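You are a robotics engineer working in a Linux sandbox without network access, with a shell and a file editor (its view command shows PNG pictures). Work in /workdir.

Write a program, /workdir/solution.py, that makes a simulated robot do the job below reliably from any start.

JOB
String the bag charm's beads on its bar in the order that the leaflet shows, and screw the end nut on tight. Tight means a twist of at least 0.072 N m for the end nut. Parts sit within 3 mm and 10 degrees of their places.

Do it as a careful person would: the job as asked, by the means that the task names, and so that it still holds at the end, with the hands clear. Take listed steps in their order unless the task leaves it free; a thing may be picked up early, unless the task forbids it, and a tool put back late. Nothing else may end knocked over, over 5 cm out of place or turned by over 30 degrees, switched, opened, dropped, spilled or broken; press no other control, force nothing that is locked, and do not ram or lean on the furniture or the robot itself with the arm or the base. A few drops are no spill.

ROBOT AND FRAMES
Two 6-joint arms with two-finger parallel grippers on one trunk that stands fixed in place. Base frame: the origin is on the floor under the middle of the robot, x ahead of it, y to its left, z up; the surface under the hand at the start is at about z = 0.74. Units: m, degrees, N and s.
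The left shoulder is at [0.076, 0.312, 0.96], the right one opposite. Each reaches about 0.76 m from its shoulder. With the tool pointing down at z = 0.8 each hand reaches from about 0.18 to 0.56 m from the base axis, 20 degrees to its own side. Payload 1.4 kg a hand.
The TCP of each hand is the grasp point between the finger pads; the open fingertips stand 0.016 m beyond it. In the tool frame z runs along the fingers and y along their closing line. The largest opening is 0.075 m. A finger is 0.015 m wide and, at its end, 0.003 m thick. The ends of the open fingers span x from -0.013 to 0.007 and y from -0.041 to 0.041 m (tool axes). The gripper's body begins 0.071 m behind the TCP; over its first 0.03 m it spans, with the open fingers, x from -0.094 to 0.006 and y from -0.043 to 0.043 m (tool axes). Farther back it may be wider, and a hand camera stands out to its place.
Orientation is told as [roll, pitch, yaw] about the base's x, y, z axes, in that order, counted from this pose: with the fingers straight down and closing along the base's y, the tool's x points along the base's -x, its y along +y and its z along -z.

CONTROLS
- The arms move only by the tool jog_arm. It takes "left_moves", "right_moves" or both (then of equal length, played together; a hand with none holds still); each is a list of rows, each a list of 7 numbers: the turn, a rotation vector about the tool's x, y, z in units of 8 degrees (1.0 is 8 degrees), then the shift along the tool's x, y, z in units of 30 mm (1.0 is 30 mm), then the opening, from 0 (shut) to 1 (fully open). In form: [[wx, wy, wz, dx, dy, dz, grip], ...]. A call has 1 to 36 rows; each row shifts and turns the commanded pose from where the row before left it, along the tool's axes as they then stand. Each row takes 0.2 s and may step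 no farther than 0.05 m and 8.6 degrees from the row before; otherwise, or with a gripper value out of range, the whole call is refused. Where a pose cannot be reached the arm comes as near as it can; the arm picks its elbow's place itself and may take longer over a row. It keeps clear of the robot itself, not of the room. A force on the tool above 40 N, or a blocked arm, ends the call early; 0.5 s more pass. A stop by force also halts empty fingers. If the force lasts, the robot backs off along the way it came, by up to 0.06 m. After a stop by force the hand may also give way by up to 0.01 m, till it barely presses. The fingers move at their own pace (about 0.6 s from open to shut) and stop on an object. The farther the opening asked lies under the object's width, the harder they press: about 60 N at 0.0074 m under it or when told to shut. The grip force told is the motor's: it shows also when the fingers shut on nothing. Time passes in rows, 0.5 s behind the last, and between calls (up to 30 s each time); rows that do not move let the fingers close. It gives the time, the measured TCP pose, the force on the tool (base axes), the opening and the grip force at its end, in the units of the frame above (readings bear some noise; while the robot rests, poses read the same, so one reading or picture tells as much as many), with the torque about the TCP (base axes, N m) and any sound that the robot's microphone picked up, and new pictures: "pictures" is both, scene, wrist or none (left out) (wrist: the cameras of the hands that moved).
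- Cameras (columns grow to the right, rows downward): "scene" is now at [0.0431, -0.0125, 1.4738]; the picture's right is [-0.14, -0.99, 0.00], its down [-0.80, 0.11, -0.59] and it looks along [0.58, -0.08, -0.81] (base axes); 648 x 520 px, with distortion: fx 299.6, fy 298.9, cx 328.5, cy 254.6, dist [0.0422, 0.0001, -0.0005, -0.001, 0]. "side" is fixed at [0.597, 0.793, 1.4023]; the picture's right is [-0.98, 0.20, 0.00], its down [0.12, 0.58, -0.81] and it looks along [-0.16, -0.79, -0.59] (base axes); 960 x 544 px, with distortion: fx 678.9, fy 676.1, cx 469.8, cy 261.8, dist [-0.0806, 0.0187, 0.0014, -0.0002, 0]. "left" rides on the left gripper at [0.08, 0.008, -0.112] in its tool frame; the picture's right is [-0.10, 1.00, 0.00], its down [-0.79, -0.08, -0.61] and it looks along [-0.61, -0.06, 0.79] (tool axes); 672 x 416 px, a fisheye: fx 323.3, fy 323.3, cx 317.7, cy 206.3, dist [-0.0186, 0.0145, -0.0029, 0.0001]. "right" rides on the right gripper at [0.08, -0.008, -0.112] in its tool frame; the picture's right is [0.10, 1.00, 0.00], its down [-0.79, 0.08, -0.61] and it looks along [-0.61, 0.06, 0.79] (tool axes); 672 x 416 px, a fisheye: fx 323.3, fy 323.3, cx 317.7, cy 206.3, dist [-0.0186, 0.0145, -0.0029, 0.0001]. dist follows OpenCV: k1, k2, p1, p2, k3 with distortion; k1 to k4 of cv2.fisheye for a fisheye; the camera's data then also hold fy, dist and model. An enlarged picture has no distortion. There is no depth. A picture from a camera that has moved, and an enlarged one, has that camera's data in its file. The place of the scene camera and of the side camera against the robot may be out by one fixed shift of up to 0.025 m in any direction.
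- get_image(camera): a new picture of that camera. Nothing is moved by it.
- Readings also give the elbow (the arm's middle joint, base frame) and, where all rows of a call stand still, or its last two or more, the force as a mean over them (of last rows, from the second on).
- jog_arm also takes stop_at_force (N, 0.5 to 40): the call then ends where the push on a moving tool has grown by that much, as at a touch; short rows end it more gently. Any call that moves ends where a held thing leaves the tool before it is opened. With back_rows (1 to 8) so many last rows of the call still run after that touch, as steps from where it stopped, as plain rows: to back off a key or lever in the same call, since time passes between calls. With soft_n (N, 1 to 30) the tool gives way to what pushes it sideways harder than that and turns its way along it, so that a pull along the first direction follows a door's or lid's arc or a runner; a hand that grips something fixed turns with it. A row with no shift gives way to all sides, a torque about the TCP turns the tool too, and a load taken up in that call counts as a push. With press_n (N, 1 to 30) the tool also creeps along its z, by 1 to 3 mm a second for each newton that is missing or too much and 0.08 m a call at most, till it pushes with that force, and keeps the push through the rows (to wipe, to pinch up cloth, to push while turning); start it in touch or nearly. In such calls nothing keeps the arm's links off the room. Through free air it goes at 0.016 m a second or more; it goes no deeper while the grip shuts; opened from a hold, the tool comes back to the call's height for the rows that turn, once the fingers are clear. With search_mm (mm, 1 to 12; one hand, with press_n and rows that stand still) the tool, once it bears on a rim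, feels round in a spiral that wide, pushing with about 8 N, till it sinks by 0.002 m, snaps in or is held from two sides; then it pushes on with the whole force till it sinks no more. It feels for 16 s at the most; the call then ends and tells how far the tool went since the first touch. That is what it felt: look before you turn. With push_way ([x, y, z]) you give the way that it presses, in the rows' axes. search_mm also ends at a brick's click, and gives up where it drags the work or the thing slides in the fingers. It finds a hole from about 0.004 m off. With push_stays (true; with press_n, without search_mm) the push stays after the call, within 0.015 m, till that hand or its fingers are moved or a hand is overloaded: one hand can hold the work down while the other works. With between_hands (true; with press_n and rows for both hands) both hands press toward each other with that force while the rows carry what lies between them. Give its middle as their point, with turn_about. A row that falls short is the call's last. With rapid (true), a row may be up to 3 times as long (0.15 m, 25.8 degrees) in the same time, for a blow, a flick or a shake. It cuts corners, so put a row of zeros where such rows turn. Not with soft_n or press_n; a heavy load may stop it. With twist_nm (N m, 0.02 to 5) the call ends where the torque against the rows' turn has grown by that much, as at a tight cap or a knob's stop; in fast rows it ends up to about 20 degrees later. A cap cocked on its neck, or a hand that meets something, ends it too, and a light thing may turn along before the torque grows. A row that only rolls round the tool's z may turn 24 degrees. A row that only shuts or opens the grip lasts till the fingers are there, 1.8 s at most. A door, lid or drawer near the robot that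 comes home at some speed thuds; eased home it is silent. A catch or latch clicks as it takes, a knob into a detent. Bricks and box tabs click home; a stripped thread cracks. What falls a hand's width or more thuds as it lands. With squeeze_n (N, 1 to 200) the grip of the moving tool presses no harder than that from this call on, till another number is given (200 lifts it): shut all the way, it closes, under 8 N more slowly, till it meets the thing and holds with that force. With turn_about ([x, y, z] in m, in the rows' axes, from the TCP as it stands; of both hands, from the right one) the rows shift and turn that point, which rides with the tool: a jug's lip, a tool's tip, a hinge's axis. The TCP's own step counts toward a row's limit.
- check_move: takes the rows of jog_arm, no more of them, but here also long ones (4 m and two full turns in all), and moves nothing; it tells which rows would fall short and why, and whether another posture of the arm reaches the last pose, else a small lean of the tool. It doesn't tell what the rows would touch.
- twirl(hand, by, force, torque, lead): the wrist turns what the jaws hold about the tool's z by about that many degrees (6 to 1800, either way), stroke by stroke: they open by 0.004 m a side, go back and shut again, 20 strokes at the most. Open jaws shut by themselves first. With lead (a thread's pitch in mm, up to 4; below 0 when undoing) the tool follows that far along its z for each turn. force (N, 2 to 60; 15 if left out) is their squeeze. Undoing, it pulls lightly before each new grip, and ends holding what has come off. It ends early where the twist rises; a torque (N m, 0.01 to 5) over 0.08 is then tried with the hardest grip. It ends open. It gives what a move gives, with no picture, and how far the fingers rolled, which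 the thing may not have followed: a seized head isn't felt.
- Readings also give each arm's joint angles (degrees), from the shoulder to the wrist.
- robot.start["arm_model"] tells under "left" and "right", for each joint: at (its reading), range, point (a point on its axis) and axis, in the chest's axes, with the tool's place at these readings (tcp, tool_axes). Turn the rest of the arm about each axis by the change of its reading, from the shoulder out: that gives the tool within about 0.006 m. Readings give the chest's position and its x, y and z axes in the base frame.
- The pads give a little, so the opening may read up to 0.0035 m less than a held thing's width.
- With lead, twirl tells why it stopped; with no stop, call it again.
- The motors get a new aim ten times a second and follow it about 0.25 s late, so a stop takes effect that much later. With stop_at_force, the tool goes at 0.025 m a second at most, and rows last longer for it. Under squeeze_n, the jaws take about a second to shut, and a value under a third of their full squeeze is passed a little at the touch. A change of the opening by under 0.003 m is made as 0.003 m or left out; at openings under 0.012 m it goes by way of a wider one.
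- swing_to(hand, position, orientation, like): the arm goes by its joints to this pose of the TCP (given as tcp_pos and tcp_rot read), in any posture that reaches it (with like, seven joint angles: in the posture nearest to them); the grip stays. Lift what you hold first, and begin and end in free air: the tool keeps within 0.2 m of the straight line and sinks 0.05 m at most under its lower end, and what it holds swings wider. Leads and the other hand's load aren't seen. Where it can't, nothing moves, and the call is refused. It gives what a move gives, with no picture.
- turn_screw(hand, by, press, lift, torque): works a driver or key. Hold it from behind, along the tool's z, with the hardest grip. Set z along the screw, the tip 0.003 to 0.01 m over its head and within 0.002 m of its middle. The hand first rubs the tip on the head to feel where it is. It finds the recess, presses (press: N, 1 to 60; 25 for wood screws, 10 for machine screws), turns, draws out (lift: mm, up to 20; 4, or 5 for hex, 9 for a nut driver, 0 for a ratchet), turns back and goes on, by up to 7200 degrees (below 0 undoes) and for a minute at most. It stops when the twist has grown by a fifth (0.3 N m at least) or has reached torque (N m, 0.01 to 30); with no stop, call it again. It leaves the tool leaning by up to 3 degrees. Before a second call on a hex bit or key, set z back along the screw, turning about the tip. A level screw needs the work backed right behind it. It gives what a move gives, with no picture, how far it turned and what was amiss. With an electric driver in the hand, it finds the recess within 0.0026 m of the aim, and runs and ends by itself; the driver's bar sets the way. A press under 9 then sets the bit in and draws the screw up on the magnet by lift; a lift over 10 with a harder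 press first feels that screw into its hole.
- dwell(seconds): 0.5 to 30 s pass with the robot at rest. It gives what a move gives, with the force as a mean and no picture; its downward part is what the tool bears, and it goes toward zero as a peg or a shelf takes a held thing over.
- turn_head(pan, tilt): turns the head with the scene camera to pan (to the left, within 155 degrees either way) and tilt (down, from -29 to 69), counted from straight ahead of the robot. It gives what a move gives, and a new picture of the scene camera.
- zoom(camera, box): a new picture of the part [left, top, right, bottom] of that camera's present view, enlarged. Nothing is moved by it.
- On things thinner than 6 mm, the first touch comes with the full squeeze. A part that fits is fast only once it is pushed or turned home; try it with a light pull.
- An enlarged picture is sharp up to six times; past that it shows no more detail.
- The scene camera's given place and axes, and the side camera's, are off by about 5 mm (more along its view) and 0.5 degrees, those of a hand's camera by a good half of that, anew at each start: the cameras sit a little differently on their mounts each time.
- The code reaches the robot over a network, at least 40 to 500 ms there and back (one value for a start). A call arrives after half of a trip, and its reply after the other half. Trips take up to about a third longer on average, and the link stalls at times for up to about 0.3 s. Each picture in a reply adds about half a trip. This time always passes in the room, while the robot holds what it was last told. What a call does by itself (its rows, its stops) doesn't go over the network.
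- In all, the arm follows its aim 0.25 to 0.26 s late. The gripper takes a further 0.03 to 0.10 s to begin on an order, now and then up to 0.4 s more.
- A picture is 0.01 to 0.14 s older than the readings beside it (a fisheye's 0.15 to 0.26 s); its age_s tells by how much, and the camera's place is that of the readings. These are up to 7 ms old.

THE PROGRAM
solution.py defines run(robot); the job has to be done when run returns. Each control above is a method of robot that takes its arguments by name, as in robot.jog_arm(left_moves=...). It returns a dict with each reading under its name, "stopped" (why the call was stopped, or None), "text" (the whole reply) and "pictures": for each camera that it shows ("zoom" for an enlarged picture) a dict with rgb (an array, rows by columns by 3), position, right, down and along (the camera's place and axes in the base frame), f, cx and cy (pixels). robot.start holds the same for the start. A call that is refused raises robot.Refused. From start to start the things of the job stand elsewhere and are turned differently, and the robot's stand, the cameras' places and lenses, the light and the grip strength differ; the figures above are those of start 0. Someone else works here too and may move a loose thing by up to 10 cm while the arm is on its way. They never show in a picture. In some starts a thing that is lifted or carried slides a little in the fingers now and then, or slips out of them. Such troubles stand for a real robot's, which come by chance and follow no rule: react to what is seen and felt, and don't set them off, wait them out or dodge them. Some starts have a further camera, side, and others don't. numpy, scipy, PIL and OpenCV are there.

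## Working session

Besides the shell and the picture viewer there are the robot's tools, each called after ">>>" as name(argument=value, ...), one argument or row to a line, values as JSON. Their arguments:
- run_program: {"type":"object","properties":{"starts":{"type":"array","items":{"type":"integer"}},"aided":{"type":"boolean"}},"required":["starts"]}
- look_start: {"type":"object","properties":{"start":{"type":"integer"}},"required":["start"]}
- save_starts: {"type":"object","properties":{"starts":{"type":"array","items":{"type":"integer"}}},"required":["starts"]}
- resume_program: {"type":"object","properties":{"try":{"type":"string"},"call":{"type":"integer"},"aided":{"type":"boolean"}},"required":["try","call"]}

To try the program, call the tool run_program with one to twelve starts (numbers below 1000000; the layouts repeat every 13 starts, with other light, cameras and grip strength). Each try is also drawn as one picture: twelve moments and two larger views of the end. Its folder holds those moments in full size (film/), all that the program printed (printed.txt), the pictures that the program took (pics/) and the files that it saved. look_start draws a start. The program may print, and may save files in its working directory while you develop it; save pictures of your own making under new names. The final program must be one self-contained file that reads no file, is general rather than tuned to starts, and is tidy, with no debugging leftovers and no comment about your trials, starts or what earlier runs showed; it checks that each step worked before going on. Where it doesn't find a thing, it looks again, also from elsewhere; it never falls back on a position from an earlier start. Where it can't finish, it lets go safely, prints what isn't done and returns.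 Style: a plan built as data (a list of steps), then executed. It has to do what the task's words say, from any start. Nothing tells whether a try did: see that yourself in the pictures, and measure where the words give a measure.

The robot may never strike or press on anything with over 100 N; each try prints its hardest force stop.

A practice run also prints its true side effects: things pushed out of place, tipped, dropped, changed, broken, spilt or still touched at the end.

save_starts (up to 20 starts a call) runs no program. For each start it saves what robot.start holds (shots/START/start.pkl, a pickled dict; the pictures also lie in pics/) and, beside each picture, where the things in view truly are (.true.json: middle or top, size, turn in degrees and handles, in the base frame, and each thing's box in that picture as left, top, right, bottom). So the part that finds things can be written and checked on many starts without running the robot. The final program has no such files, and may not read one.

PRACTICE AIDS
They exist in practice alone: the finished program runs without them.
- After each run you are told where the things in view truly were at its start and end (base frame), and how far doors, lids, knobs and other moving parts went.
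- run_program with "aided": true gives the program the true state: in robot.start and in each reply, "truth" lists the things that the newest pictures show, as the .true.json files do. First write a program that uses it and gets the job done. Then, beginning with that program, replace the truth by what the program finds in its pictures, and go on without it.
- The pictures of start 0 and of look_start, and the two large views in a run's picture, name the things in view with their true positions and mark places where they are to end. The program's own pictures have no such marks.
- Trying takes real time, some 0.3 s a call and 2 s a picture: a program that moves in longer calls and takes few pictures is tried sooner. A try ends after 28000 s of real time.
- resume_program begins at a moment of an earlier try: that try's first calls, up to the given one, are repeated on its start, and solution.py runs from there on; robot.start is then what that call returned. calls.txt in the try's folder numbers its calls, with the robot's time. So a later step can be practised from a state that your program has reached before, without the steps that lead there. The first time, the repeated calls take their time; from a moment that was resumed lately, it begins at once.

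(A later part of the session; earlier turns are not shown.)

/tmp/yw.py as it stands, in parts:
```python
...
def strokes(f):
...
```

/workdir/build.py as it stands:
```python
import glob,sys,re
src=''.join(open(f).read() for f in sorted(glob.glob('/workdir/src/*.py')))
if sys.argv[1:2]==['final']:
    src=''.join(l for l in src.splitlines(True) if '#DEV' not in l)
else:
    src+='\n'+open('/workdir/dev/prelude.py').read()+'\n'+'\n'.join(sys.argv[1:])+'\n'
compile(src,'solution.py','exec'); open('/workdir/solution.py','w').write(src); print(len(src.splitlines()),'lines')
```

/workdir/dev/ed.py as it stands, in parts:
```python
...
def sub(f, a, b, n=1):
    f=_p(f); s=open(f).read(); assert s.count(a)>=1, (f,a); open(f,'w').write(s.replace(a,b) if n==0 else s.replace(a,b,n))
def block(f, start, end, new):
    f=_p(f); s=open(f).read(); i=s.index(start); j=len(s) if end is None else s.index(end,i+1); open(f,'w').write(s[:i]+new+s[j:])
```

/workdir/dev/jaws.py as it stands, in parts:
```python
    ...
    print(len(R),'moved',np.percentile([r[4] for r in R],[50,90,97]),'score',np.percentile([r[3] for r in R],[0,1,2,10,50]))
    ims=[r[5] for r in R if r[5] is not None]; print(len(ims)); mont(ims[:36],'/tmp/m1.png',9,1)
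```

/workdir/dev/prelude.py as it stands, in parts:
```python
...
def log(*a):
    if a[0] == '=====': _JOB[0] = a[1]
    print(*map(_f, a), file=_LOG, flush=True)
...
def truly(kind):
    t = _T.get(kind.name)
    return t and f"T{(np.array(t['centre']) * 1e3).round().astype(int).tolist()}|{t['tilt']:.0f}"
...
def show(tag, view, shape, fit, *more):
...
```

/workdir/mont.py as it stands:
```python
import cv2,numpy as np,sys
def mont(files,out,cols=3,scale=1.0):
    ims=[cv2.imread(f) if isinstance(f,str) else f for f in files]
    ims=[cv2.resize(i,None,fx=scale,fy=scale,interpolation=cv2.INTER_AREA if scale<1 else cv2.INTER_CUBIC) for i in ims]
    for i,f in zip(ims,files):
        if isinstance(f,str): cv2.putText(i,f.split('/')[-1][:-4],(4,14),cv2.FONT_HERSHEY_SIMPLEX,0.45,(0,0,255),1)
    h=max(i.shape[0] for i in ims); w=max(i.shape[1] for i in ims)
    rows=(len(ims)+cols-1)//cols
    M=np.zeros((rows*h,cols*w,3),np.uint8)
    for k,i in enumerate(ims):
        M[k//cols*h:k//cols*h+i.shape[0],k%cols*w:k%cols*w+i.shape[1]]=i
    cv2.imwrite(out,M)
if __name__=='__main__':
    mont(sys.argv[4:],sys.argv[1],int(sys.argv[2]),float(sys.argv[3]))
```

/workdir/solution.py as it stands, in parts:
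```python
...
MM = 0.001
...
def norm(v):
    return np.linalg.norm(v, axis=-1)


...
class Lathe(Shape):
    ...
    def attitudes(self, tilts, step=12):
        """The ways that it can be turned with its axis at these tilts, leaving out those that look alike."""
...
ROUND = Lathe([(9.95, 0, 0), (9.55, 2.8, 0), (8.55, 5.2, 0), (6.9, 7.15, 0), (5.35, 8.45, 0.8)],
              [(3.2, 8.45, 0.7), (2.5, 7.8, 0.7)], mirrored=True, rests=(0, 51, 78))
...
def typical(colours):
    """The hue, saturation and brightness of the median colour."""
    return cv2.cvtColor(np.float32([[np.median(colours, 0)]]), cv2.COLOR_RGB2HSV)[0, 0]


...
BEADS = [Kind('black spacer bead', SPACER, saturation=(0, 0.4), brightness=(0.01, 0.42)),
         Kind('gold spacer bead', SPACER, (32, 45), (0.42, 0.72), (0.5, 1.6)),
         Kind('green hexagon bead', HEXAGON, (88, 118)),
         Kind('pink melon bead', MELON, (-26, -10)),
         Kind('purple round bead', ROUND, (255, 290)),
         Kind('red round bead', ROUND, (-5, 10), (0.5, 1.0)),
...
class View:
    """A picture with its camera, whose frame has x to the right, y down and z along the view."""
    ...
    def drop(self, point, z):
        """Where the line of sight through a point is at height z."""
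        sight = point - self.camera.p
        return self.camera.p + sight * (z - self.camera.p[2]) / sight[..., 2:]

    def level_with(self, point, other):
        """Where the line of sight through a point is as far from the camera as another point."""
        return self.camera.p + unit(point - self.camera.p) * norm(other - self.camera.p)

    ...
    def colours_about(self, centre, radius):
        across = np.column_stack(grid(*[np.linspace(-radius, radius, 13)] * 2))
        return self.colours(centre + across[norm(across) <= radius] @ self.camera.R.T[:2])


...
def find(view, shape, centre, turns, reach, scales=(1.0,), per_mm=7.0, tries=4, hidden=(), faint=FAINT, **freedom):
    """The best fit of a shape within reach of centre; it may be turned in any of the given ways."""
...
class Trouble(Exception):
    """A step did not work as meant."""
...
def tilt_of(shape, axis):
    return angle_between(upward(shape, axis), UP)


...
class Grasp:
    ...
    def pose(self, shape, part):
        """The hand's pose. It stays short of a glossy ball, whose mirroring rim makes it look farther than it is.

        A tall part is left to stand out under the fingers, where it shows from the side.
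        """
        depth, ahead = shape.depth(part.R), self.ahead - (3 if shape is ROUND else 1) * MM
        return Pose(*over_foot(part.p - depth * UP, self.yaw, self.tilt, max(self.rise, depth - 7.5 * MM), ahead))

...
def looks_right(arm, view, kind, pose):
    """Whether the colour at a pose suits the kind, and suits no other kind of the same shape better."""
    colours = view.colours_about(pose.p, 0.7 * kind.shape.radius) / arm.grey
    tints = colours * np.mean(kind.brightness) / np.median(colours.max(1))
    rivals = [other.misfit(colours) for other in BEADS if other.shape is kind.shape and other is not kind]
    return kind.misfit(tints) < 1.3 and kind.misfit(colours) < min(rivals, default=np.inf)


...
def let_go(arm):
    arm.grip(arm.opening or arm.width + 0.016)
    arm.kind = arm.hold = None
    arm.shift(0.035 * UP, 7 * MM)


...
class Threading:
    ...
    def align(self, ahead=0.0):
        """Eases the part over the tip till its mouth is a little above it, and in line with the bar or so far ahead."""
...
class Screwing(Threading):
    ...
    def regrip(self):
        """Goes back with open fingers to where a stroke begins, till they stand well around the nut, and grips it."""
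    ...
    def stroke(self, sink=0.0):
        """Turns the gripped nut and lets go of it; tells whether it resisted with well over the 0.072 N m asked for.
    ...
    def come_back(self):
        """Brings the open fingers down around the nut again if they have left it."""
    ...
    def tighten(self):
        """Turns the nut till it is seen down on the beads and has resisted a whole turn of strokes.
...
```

```bash
cd /workdir && cat > /tmp/ob.py <<'E'
import sys,json,cv2,numpy as np
sys.path.insert(0,'/workdir')
import solution as S
from solution import *
def load(run,k):
    p=json.load(open(f'/workdir/runs/{run}/pics/{k:03d}_zoom.json')); p['rgb']=cv2.imread(f'/workdir/runs/{run}/pics/{k:03d}_zoom.png')[...,::-1].copy()
    return View(p)
kind=[k for k in BEADS if 'teal' in k.name][0]; shape=kind.shape
for k in 148,169:
    v=load('030_start111',k)
    h,w=v.rgb.shape[:2]
    c=v.camera.place(np.array([(w/2-v.K[0,2])/v.K[0,0],(h/2-v.K[1,2])/v.K[0,0],1]))
    place=v.drop(c,0.794)
    print(k,place)
    for reach in 5,10:
        fit=find(v,shape,place,shape.attitudes([0]),reach*MM,per_mm=3.6,depth=2*MM,tilt=3)
        col=v.colours_about(fit.pose.p,0.7*shape.radius)
        print(reach,fit.score,fit.outline,(v.level_with(fit.pose.p,place)-place)/MM,typical(col/200))
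for k in 151,171:
    v=load('030_start111',k)
    h,w=v.rgb.shape[:2]
    c=v.camera.place(np.array([(w/2-v.K[0,2])/v.K[0,0],(h/2-v.K[1,2])/v.K[0,0],1]))
    centre=v.level_with(c,np.array([.55,-.045,.794]))
    fit=find(v,shape,centre,shape.attitudes(shape.rests),0.02,(0.94,1,1.06),tries=6)
    col=v.colours_about(fit.pose.p,0.7*shape.radius)
    print(k,centre,fit.score,fit.outline,fit.pose.p,tilt_of(shape,fit.pose.axis),typical(col/150))
    fit=find(v,shape,centre,shape.attitudes([0]),0.02,(0.94,1,1.06),tries=6,tilt=3)
    print('   upright',fit.score,fit.outline,fit.pose.p,tilt_of(shape,fit.pose.axis))
E
python /tmp/ob.py
```

```text
148 [ 0.53255331 -0.05478562  0.794     ]
5 5.68922589330256 0.332641129868446 [-0.50384857 -1.9217939  -0.18395733] [173.84613      0.72222215   0.81      ]
10 5.68922589330256 0.332641129868446 [-0.50384857 -1.9217939  -0.18395733] [173.84613      0.72222215   0.81      ]
169 [ 0.53292201 -0.05567845  0.794     ]
5 6.654770115167141 0.3394167344967509 [-0.16936518 -1.45722016 -0.02112672] [173.79309      0.72049683   0.805     ]
10 6.654770115167141 0.3394167344967509 [-0.16936518 -1.45722016 -0.02112672] [173.79309      0.72049683   0.805     ]
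151 [ 0.54670314 -0.03975487  0.79331155] 20.224210100740066 0.5898623126576794 [ 0.55366976 -0.03606369  0.79793245] 49.33413284314318 [173.49397      0.65873003   0.84      ]
   upright 27.529459543806624 0.5712651800265135 [ 0.55170808 -0.03734191  0.79893251] 1.3029294481121598
171 [ 0.54779756 -0.03983156  0.79311744] 28.37979458598065 0.6066379987528948 [ 0.55547057 -0.03620017  0.79623288] 3.6756790419431282 [174.14633      0.67768586   0.8066667 ]
   upright 27.812688473190967 0.6005255084759932 [ 0.55540506 -0.03624499  0.79631122] 3.0222675683049616
```

```bash
cd /workdir && grep -n turn_head runs/030_start104/calls.txt; ls runs/030_start104/pics | grep scene.png; ls runs/030_start104/pics | grep png | sed -n 150,260p | sed 's/_zoom.png//' | tr '\n' ' '
```

```text
3:3 4.4 s turn_head
285:285 484.6 s turn_head
000_scene.png
003_scene.png
321_scene.png
300 302 303 321_scene.png 322 323 324 325 326 327 329 330 331 332 333 334 336 339 341 344 346 349 351 355 357 358 362 363 364 365 367 368 370 371 373 374 376 377 382 385 387 389 391 395 397 398 401 402 403 404 407 408 410 411 413 414 416 417 419 420 422 423 428 431 433 435 437 441 443 444 447 448 449 450 454 455 457 458 460 461 464 465 466 467 469 470 472 473 480 483 486 489 494 497 502 506 511 514 519 522 527 530 536 539 544 547 552 555 560 564 569 
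```

```bash
cd /workdir && python - <<'E'
import cv2,glob
from mont import mont
d='runs/030_start104/pics/'
n=sorted(int(f.split('/')[-1][:3]) for f in glob.glob(d+'*_zoom.png'))
n=[k for k in n if 255<=k<=303][-30:]
ims=[]
for k in n:
    im=cv2.imread(f'{d}{k:03d}_zoom.png'); s=240/max(im.shape[:2]); im=cv2.resize(im,None,fx=s,fy=s,interpolation=cv2.INTER_AREA)
    cv2.putText(im,str(k),(4,16),cv2.FONT_HERSHEY_SIMPLEX,0.55,(0,0,255),2); ims.append(im)
mont(ims,'/tmp/m1.png',6)
E
```

```text
(no output)
```

View /tmp/m1.png

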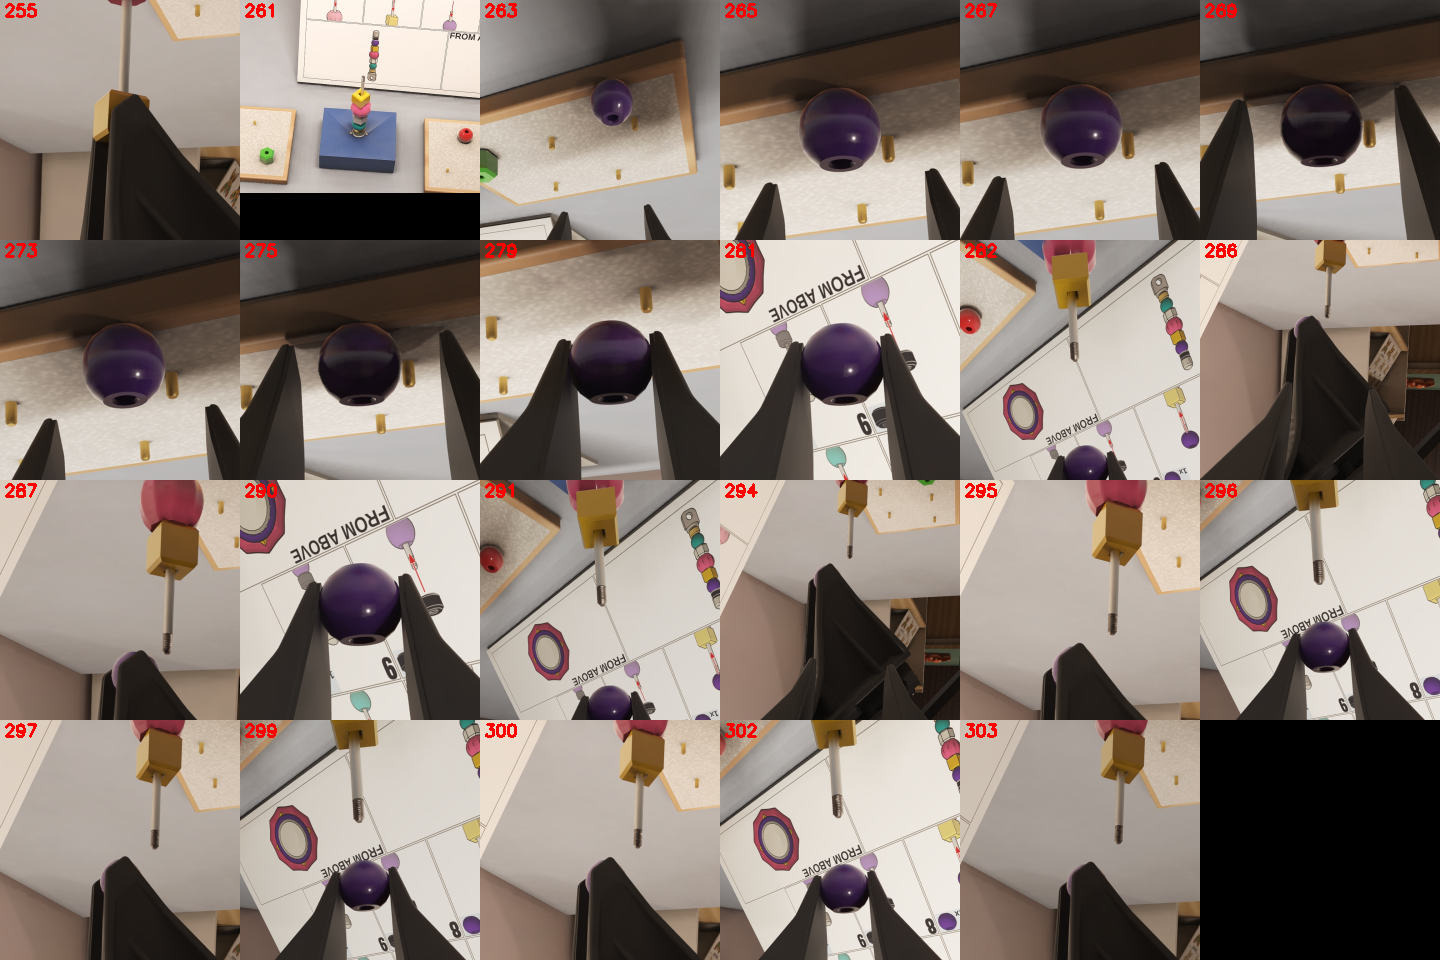

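```bash
cd /workdir && sed -n 1,110p runs/029_start72/log.txt | cut -c1-170; grep -n "left the tool" -B22 -A22 runs/029_start69/log.txt | cut -c1-170
```

```text
===== find the bar and read the leaflet
leaflet ['gol', 'tea', 'whi', 'pin', 'yel', 'pur', 'bla'] [0. 0. 0. 0. 0. 0. 0.] 0
===== check the hands' cameras
left mount [-4.6  1.6  5.1] 0.83
right mount [-1.1 -0.1 -1.9] 0.84
===== measure where the bar stands
   0 bar 44/0.52 [17.7 16.2  4.4]
===== find the parts
survey pin42 bla40 whi37 gre36 gol30 tea30 red30 yel29 pur28 bla14 whi13 end13 whi12 bla12 whi12 whi12
===== gold spacer bead
 grasp left 1.5 30 0 3 4.74 False
   1 rec 6/0.36 True
   2 rec 7/0.51 True
   3 rec -1/0.12 True
!! the gold spacer bead is not where it was seen
regroup [-0.3  3.2  0. ] 2 2
survey bla39 pin38 gre37 yel30 pur30 red28 whi27 tea25 end17 bla16 bla14 gol13 gol13 gol12 whi12 whi12
 grasp left 1.43 30 0 3 6.88 False
   4 rec 6/0.36 True
   5 rec 6/0.50 True
   6 rec -1/0.18 True
!! the gold spacer bead is not where it was seen
regroup [-0.5 -1.7  0. ] 2 2
survey bla44 gre38 pin36 whi36 red34 tea33 yel30 pur26 bla15 bla14 gol13 whi13 whi13 whi12 whi11 whi10
 grasp right 86.75 45 0 0 0.68 False
   7 rec 4/0.40 False
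   8 rec 4/0.49 False
   9 rec 5/0.53 False
!! the gold spacer bead is not where it was seen
regroup [0.7 0.6 0. ] 2 2
survey bla41 pin39 gre36 red33 tea30 yel30 pur28 whi26 gol14 bla13 whi13 end13 bla13 whi13 whi12 whi11
 grasp left 0.87 45 0 0 0.34 False
   10 rec 9/0.44 True
 seen [13.  24.2 27.3] 1.71 T[609, 68, 747]|26
 grasp left -12 45 0 0 -0.94 True
   11 fol -3/0.23 [-1.7  2.5  7. ]
   12 rec 13/0.51 True
   13 fol 15/0.47 [-12.4   4.9   3.7]
   14 fol 15/0.47 [-9.9  7.2  3.2]
   15 fol 18/0.50 [-11.8   5.1   4.6]
   16 fol 17/0.50 [-4.7  1.4  2. ]
   17 fol 17/0.50 [-2.6  0.5 -1.8]
  miss [-3.7  1.4 -5. ]
   18 fol 16/0.50 [-5.   2.   1.7]
   19 fol 17/0.49 [-2.5  0.8 -2.1]
  miss [-2.1  0.5 -4.9]
  left [-2.3  0.7  0.7]
!! the fingers missed the gold spacer bead
regroup [-0.1  0.3  0. ] 2 2
survey bla41 pin41 gre36 yel32 red31 tea30 whi28 pur27 end15 bla15 whi13 bla12 whi12 whi12 whi11 whi11
survey bla41 pin41 gre36 red32 yel32 tea30 whi28 pur27 end16 bla15 bla14 bla13 bla13 whi13 gol13 bla12
 grasp left -90.34 40 0 3 1.51 False
   20 rec 5/0.22 False
   21 rec 7/0.41 False
   22 rec 10/0.38 False
!! the gold spacer bead is not where it was seen
regroup [-0.   3.5  0. ] 2 2
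survey bla39 pin38 gre35 yel33 pur31 red29 whi27 tea26 bla16 whi14 end13 whi13 bla12 whi12 whi11 whi10
survey bla39 pin38 gre35 yel33 pur31 red29 whi28 tea27 gol22 bla16 end15 whi14 whi13 bla13 bla12 whi12
 grasp left 5.99 45 0 0 1.11 False
   23 rec 4/0.18 False
   24 rec 22/0.45 True
 seen [ 12.4 -11.   -7.7] 24.19 T[609, 68, 747]|26
 grasp left 17.74 35 0 0 -0.74 False
   25 fol 21/0.45 [ 0.5  0.2 -0.9]
   26 fol 12/0.40 [12.3  3.4 -5.7]
  miss [ 2.2  2.  -6.8]
   27 fol 29/0.53 [-1.7 -0.5  0.8]
   28 fol 16/0.48 [ 1.1  0.3 -1.1]
  miss [-2.5 -1.1 -4.6]
  left [-4.  -0.9 -2. ]
   29 hold 48/0.77 [10.8 -0.3  9.3] [-0.  0.  1.] 14
  put [0.4 0.  0.7] -36 35
  touch [-0.8  0.6 -0.3  0.2 -0.5  3.1  2.8]
  now T[453, 25, 745]|0
 grasp right 42 40 0 0 0.36 True
   30 rec 53/0.79 True
 seen [ 1.5 10.1  4.7] 2.12 T[453, 25, 745]|0
 grasp right 42 40 0 0 -1.14 True
   31 fol 53/0.84 [ 0.2 -1.4 -0.3]
   32 fol 53/0.84 [-0.2 -0.5 -0.1]
   33 fol 52/0.84 [-0.8 -0.7  0.6]
  miss [-1.  -1.1 -3. ]
  left [-1.4 -1.4 -0.5]
   34 hold 44/0.60 [ 4.6  0.5 12.8] [-0. -0.  1.] 15.1
   35 hold 46/0.66 [ 4.2  0.3 13.2] [-0. -0.  1.] 15.1
   36 bar 40/0.36 [ 3.5 -2.1  0.2]
   37 jaws 38/0.60 [ 5.2  1.3 -1.8] [-0.2  0.2 -0.5]
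   38 bar 39/0.35 [-5.  -2.5  5.4]
   39 hold 47/0.66 [ 4.2  0.1 13.7] [-0. -0.  1.] 15.1
   40 jaws 43/0.65 [ 0.1 -0.2 -0.1] [-0.5 -0.   0.1]
   41 side 14/0.78 -0.41 1.03
   42 bar 51/0.51 [-3.5 -2.   2.4]
   43 bar 41/0.39 [-0.  -0.1 -0.1]
  gauge [ 6.3  2.6 15. ] [-1.7 -0.4] T[556, -42, 910]|2 d-1.3 
   44 hold 48/0.69 [ 4.3  0.4 13.1] [-0. -0.  1.] 15.1
   45 jaws 44/0.58 [0.1 0.6 1.2] [-3.1  0.5 -0.9]
   46 side 12/0.68 0.19 0.66
   47 bar 54/0.53 [-1.5 -0.7  0.8]
   48 bar 42/0.42 [ 0.  -0.1 -0.1]
  gauge [-1.1  0.6  3.6] [-2.   0.3] T[549, -44, 898]|2 d0.1 
   49 hold 47/0.68 [ 4.1  0.3 13.2] [-0. -0.  1.] 15.1
   50 jaws 46/0.63 [0.1 0.3 0. ] [-2.2  0.1 -0.9]
   51 side 13/0.76 -0.05 0.57
   52 bar 55/0.58 [ 0.2  0.4 -0.2]
   53 bar 38/0.34 [ 0.  -0.1 -0. ]
  gauge [ 1.6 -0.4  7.5] [-1.3 -0. ] T[552, -45, 902]|1 d-0.2 
   54 hold 48/0.69 [ 4.   0.2 13.3] [-0. -0.  1.] 15.1
   55 jaws 46/0.60 [0.  0.9 0.4] [-3.9  0.6 -0.6]
   56 side 12/0.74 -0.05 0.29
412-   257 jaws 43/0.56 [ 1.3 -0.2 -0.2] [ 0.2 -0.8  0.7]
413-   258 side 14/0.60 -0.02 0.05
414-  gauge [-0.4  0.  -3.9] [1.1 1. ] T[550, 155, 890]|2 d0.3 
415-   259 hold 37/0.55 [ 2.6 -0.4 13.5] [-0.   0.1  1. ] 14.8
416-   260 jaws 43/0.55 [ 0.8  0.3 -0.5] [ 0.2 -0.7  0.6]
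417-   261 side 16/0.67 0.24 0.15
418-  gauge [-0.7 -0.1 -8.3] [0.8 0.9] T[550, 155, 885]|2 d0.4 
419-   262 stack 9/0.30 [-0.8 -1.3 -3.3] 0
420-  now T[550, 155, 877]|0
421-===== nut
422- grasp right 57.92 45 4 0 1.82 False
423-   263 rec 28/0.52 True
424- seen [ 1.3 -6.  -7. ] 83.02 T[468, -97, 748]|87
425- grasp right 54.18 45 0 -3 0.2 False
426-   264 fol 21/0.47 [ 0.4  2.4 -1.5]
427-   265 fol 22/0.49 [ 0.7  1.2 -0.5]
428-   266 fol 22/0.47 [ 0.3  1.7 -0.7]
429-  miss [ 0.4  2.7 -2. ]
430-   267 fol 28/0.54 [0.3 1.  0.2]
431-   268 fol 22/0.46 [ 0.5  1.  -0.4]
432-  miss [ 0.3 -1.7 -2.5]
433-  left [-0.  -1.5  0.1]
434:  stop: stopped in row 9 (right hand): the held thing left the tool; the commanded pose is now the measured one
435:!! the right arm stopped in row 9 (right hand): the held thing left the tool
436-regroup [ 0.2 -3.8 -0. ] 2 2
437-survey gre32 end22 red14 end9 end8 end7 end6 end6
438- grasp right 72.28 45 0 0 1.98 False
439-   269 rec 29/0.55 True
440- seen [-3.3 -2.4 -7. ] 83.33 T[438, -85, 748]|87
441- grasp right 58.93 45 0 0 1.36 False
442-   270 fol 24/0.49 [ 0.3  2.6 -0.6]
443-   271 fol 23/0.48 [ 0.4  0.9 -0.2]
444-   272 fol 19/0.43 [ 0.3  2.2 -0.5]
445-  miss [ 0.7  1.  -1.4]
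446-  left [ 0.5  1.5 -0.1]
447-   273 hold 21/0.46 [-2.4  0.6 16.6] [-0.5 -0.8  0.1] 14.6
448-  put [ 0.4 -0.1  0.7] -48 -33
449-  touch [-0.1  0.8 -0.4  0.2 -0.  -1.   1.1  2.9]
450-  now T[393, -104, 749]|0 yaw -162 -61 -90
451- grasp left -48 40 0 0 0.05 True
452-   274 rec 26/0.56 True
453- seen [ -3.7 -14.4  13.7] 3.24 T[393, -104, 749]|0
454- grasp left -48 40 0 0 -1.45 True
455-   275 fol 25/0.56 [ 0.5  0.5 -2. ]
456-   276 fol 26/0.55 [ 2.2 -2.6 -1.1]
457-   277 fol 25/0.55 [-0.9  0.7  0. ]
```

```bash
cd /workdir && cp -r src /tmp/src_030 && cp solution.py /tmp/final_030.py && grep -n "def on_bar" -A24 src/k_job.py; grep -n "def stroke" -A24 src/j_bar.py; grep -n "def tighten" -A22 src/j_bar.py; grep -n "sure = tips_seen" -B2 -A5 src/j_bar.py; grep -n "right = looks_right" -A5 src/i_handling.py; grep -n "job.regroup, " src/k_job.py; cat dev/ed.py
```

```text
194:    def on_bar(self, kind):
195-        """Whether a part sits on top of the strung beads, by the scene camera or else by a hand's camera."""
196-        shape, furniture = kind.shape, self.site.furniture
197-        place = furniture.tip - (self.site.free - shape.top) * UP
198-        self.clear_hands()
199-        view = self.zoom(place, 0.3)
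200-        fit = find(view, shape, place, shape.attitudes([0]), 5 * MM, per_mm=3.6, depth=2 * MM, tilt=3)
201-        misfit = kind.misfit(view.colours_about(fit.pose.p, 0.7 * shape.radius) / furniture.table_colour(view, place))
202-        show('stack', view, shape, fit, (fit.pose.p - place) / MM, misfit)  #DEV
203-        if fit.score > 9 and misfit < 0.7 and norm(view.level_with(fit.pose.p, place) - place) < 4 * MM:
204-            return True
205-        try:
206-            seen = recognise(self.peer_at(place, 0.04, 0.06), kind, place, 0.02)
207-        except Lost:
208-            return False
209-        log(' peered', (seen.p - place) / MM, tilt_of(shape, seen.axis))  #DEV
210-        return tilt_of(shape, seen.axis) < 20 and norm(seen.p - place) < 0.022
211-
212-    def string(self, kind):
213-        if not (self.offered is kind and self.on_bar(kind)):
214-            threading = Threading(self.site, *self.fetch(kind))
215-            threading.attempt(threading.put_on)
216-            if not self.on_bar(kind):
217-                raise Lost(f'the {kind.name} is not on the bar')
218-        tell(kind)  #DEV
305:    def stroke(self, sink=0.0):
306-        """Turns the gripped nut and lets go of it; tells whether it resisted with well over the 0.072 N m asked for.
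307-
308-        The twist is read early and at the end, as a tight nut slips in the fingers. The arm's own friction is in
309-        the readings, so they are compared with those of the first strokes, in which the nut ran free.
310-        """
311-        self.turns += (self.place.sweep - self.angle) / 360
312-        try:
313-            self.swing(self.PROBE)
314-            early = self.holder.torque[2]
315-            self.swing(self.place.sweep, sink)
316-            self.twists.append((early, self.holder.torque[2]))
317-            width = self.holder.width; tell(END_NUT)  #DEV
318-        finally:
319-            self.holder.grip(self.OPENING)
320-        with suppress(Trouble):
321-            rehearsed = self.trims[0] - self.stray
322-            self.trims[1] = rehearsed + np.clip(self.trims[1] + 0.4 * self.miss() - rehearsed, -8 * MM, 8 * MM)
323-        log(' stroke', self.turns, early, (self.twists[-1] - np.median(self.twists[:15], 0)).max() > self.TWIST, self.twists[-1][1], self.trims.ravel() / MM, f"w{width / MM:.1f} g{np.median(self.gaps[-3:] or [0]) / MM:.1f}")  #DEV
324-        return (self.twists[-1] - np.median(self.twists[:15], 0)).max() > self.TWIST
325-
326-    def set_on(self):
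327-        """Lowers the nut onto the tip.
328-
329-        The thread catches as soon as the nut is down, and lifting the nut then would lift the bar out of the block.
360:    def tighten(self):
361-        """Turns the nut till it is seen down on the beads and has resisted a whole turn of strokes.
362-
363-        The twist already rises at times while the nut draws the beads together, which takes less than a turn.
364-        """
365-        self.come_back()
366-        resisted = 0.0
367-        while self.turns < self.MOST_TURNS:
368-            self.regrip()
369-            resisted = max(0.0, resisted + (1 if self.stroke() else -1) * (self.place.sweep - self.LEAD_IN))
370-            if resisted >= 360 and np.median(self.gaps[-3:]) < 2 * MM:
371-                return let_go(self.holder)
372-        raise Trouble('the end nut does not get tight')
168-                                                 planes[0] @ leans[0] + planes[1] @ leans[1]))
169-        discord = np.cross(across, rays[0]) @ (self.offset - eyes[0])
170:        sure = tips_seen == 2 and beside.score > 4 and abs(discord) < 4.5 * MM
171-        log('  gauge', self.offset / MM, np.degrees(self.tilt[:2]), truly(holder.kind), f'd{discord / MM:.1f}', '' if sure or not tip_shows else 'DOUBT')  #DEV
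172-        return sure
173-
174-    def align(self, ahead=0.0):
175-        """Eases the part over the tip till its mouth is a little above it, and in line with the bar or so far ahead."""
29:        right = looks_right(arm, view, kind, fit.pose)
30-        show('rec', view, shape, fit, right)  #DEV
31-        if right and fit.score > 9:
32-            return fit.pose
33-        others.append(fit.pose.place(shape.corners))
34-    raise Lost(f'the {kind.name} is not where it was seen')
268:    plan = [*[Step(f'string the {kind.name}', partial(job.string, kind), job.regroup, 10) for kind in job.order],
269:            Step('start the end nut', job.start_nut, job.regroup, 10),
270:            Step('screw the end nut tight', job.tighten_nut, job.regroup, 6)]
import re
def _p(f): return f if '/' in f else f'/workdir/src/{f}.py'
def sub(f, a, b, n=1):
    f=_p(f); s=open(f).read(); assert s.count(a)>=1, (f,a); open(f,'w').write(s.replace(a,b) if n==0 else s.replace(a,b,n))
def block(f, start, end, new):
    f=_p(f); s=open(f).read(); i=s.index(start); j=len(s) if end is None else s.index(end,i+1); open(f,'w').write(s[:i]+new+s[j:])
```

```bash
cd /workdir && python - <<'E'
exec(open('/workdir/dev/ed.py').read())
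sub('k_job','''        """Whether a part sits on top of the strung beads, by the scene camera or else by a hand's camera."""
''','''        """Whether a part sits on top of the strung beads, by the scene camera or else by a hand's camera.

        A ball's tilt hardly shows, so for a ball it is enough that both cameras see it in its place.
        """
''')
sub('k_job','''        if fit.score > 9 and misfit < 0.7 and norm(view.level_with(fit.pose.p, place) - place) < 4 * MM:
            return True
''','''        in_place = misfit < 0.7 and norm(view.level_with(fit.pose.p, place) - place) < 4 * MM
        if in_place and fit.score > 9:
            return True
''')
sub('k_job','''        return tilt_of(shape, seen.axis) < 20 and norm(seen.p - place) < 0.022
''','''        upright = tilt_of(shape, seen.axis) < 20 or (in_place and shape is ROUND)
        return upright and norm(seen.p - place) < 0.022
''')
sub('k_job','job.regroup, 10)','job.regroup, 14)',0)
sub('j_bar','''        """Turns the gripped nut and lets go of it; tells whether it resisted with well over the 0.072 N m asked for.
''','''        """Turns the gripped nut and lets go of it; gives the twist with which it resisted.
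''')
sub('j_bar','''        return (self.twists[-1] - np.median(self.twists[:15], 0)).max() > self.TWIST
''','''        return (self.twists[-1] - np.median(self.twists[:15], 0)).max()
''')
block('j_bar','    def tighten(self):',None,'''    def tighten(self):
        """Turns the nut till it is seen down on the beads and has resisted a whole turn of strokes.

        The twist already rises at times while the nut draws the beads together, which takes less than a turn.
        The twist that counts as resisting lies well over the 0.072 N m asked for.
        """
        self.come_back()
        resisted, twists = 0.0, []
        while self.turns < self.MOST_TURNS:
            self.regrip()
            twists.append(self.stroke())
            resisted = max(0.0, resisted + np.sign(twists[-1] - self.TWIST) * (self.place.sweep - self.LEAD_IN))
            if resisted >= 360 and np.median(self.gaps[-3:]) < 2 * MM:
                print(f'After {self.turns:.1f} turns the end nut resists a twist of {np.median(twists[-3:]):.2f} N m.')
                return let_go(self.holder)
        raise Trouble('the end nut does not get tight')


''')
block('j_bar','        sure = tips_seen == 2','\n    def align(','''        log('  gauge', self.offset / MM, np.degrees(self.tilt[:2]), truly(holder.kind), f'd{discord / MM:.1f}', '' if (tips_seen == 2 and beside.score > 4 and abs(discord) < 4.5 * MM) or not tip_shows else 'DOUBT')  #DEV
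        return tips_seen == 2 and beside.score > 4 and abs(discord) < 4.5 * MM
''')
sub('i_handling','''        right = looks_right(arm, view, kind, fit.pose)
        show('rec', view, shape, fit, right)  #DEV
        if right and fit.score > 9:
''','''        show('rec', view, shape, fit, looks_right(arm, view, kind, fit.pose))  #DEV
        if fit.score > 9 and looks_right(arm, view, kind, fit.pose):
''')
E
python build.py && python build.py final && diff /tmp/final_030.py solution.py; awk 'length>120' solution.py; python -m pyflakes solution.py 2>&1 | head; grep -n -i -E "truth|DEV|open\(|start ?[0-9]|trial" solution.py
```

```text
2057 lines
1976 lines
1243,1244c1243
<         right = looks_right(arm, view, kind, fit.pose)
<         if right and fit.score > 9:
---
>         if fit.score > 9 and looks_right(arm, view, kind, fit.pose):
1509,1510c1508
<         sure = tips_seen == 2 and beside.score > 4 and abs(discord) < 4.5 * MM
<         return sure
---
>         return tips_seen == 2 and beside.score > 4 and abs(discord) < 4.5 * MM
1641c1639
<         """Turns the gripped nut and lets go of it; tells whether it resisted with well over the 0.072 N m asked for.
---
>         """Turns the gripped nut and lets go of it; gives the twist with which it resisted.
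1657c1655
<         return (self.twists[-1] - np.median(self.twists[:15], 0)).max() > self.TWIST
---
>         return (self.twists[-1] - np.median(self.twists[:15], 0)).max()
1696a1695
>         The twist that counts as resisting lies well over the 0.072 N m asked for.
1699c1698
<         resisted = 0.0
---
>         resisted, twists = 0.0, []
1702c1701,1702
<             resisted = max(0.0, resisted + (1 if self.stroke() else -1) * (self.place.sweep - self.LEAD_IN))
---
>             twists.append(self.stroke())
>             resisted = max(0.0, resisted + np.sign(twists[-1] - self.TWIST) * (self.place.sweep - self.LEAD_IN))
1703a1704
>                 print(f'After {self.turns:.1f} turns the end nut resists a twist of {np.median(twists[-3:]):.2f} N m.')
1707a1709,1710
> 
> 
1895c1898,1901
<         """Whether a part sits on top of the strung beads, by the scene camera or else by a hand's camera."""
---
>         """Whether a part sits on top of the strung beads, by the scene camera or else by a hand's camera.
> 
>         A ball's tilt hardly shows, so for a ball it is enough that both cameras see it in its place.
>         """
1902c1908,1909
<         if fit.score > 9 and misfit < 0.7 and norm(view.level_with(fit.pose.p, place) - place) < 4 * MM:
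---
>         in_place = misfit < 0.7 and norm(view.level_with(fit.pose.p, place) - place) < 4 * MM
>         if in_place and fit.score > 9:
1908c1915,1916
<         return tilt_of(shape, seen.axis) < 20 and norm(seen.p - place) < 0.022
---
>         upright = tilt_of(shape, seen.axis) < 20 or (in_place and shape is ROUND)
>         return upright and norm(seen.p - place) < 0.022
1963,1964c1971,1972
<     plan = [*[Step(f'string the {kind.name}', partial(job.string, kind), job.regroup, 10) for kind in job.order],
<             Step('start the end nut', job.start_nut, job.regroup, 10),
---
>     plan = [*[Step(f'string the {kind.name}', partial(job.string, kind), job.regroup, 14) for kind in job.order],
>             Step('start the end nut', job.start_nut, job.regroup, 14),
python3.13: No module named pyflakes
```

```bash
cd /workdir && python - <<'E'
s=open('src/j_bar.py').read().rstrip('\n')+'\n'; open('src/j_bar.py','w').write(s)
E
python build.py final && sed -n 1688,1716p solution.py && python -c "import ast;ast.parse(open('solution.py').read())" && cp solution.py /tmp/final_031.py && python - <<'E'
import re
s=open('/workdir/solution.py').read()
print(len(re.findall(r'\n{4,}',s)), max(map(len,s.splitlines())))
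E
```

```text
1974 lines
            self.site.travel(holder, self.aim_at(0).shifted(0.04 * UP))
            holder.shift(self.aim_at(0).p - holder.aim.p)

    def tighten(self):
        """Turns the nut till it is seen down on the beads and has resisted a whole turn of strokes.

        The twist already rises at times while the nut draws the beads together, which takes less than a turn.
        The twist that counts as resisting lies well over the 0.072 N m asked for.
        """
        self.come_back()
        resisted, twists = 0.0, []
        while self.turns < self.MOST_TURNS:
            self.regrip()
            twists.append(self.stroke())
            resisted = max(0.0, resisted + np.sign(twists[-1] - self.TWIST) * (self.place.sweep - self.LEAD_IN))
            if resisted >= 360 and np.median(self.gaps[-3:]) < 2 * MM:
                print(f'After {self.turns:.1f} turns the end nut resists a twist of {np.median(twists[-3:]):.2f} N m.')
                return let_go(self.holder)
        raise Trouble('the end nut does not get tight')


# ---------------------------------------------------------------------------------------------- the job

class Job:
    """What the robot knows of the job so far, and the actions from which the plan is made."""
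    HEAD_POSES = [(5, 55), (-6, 50), (15, 52), (0, 60)]

    def __init__(self, robot):
        self.robot = robot
0 120
```

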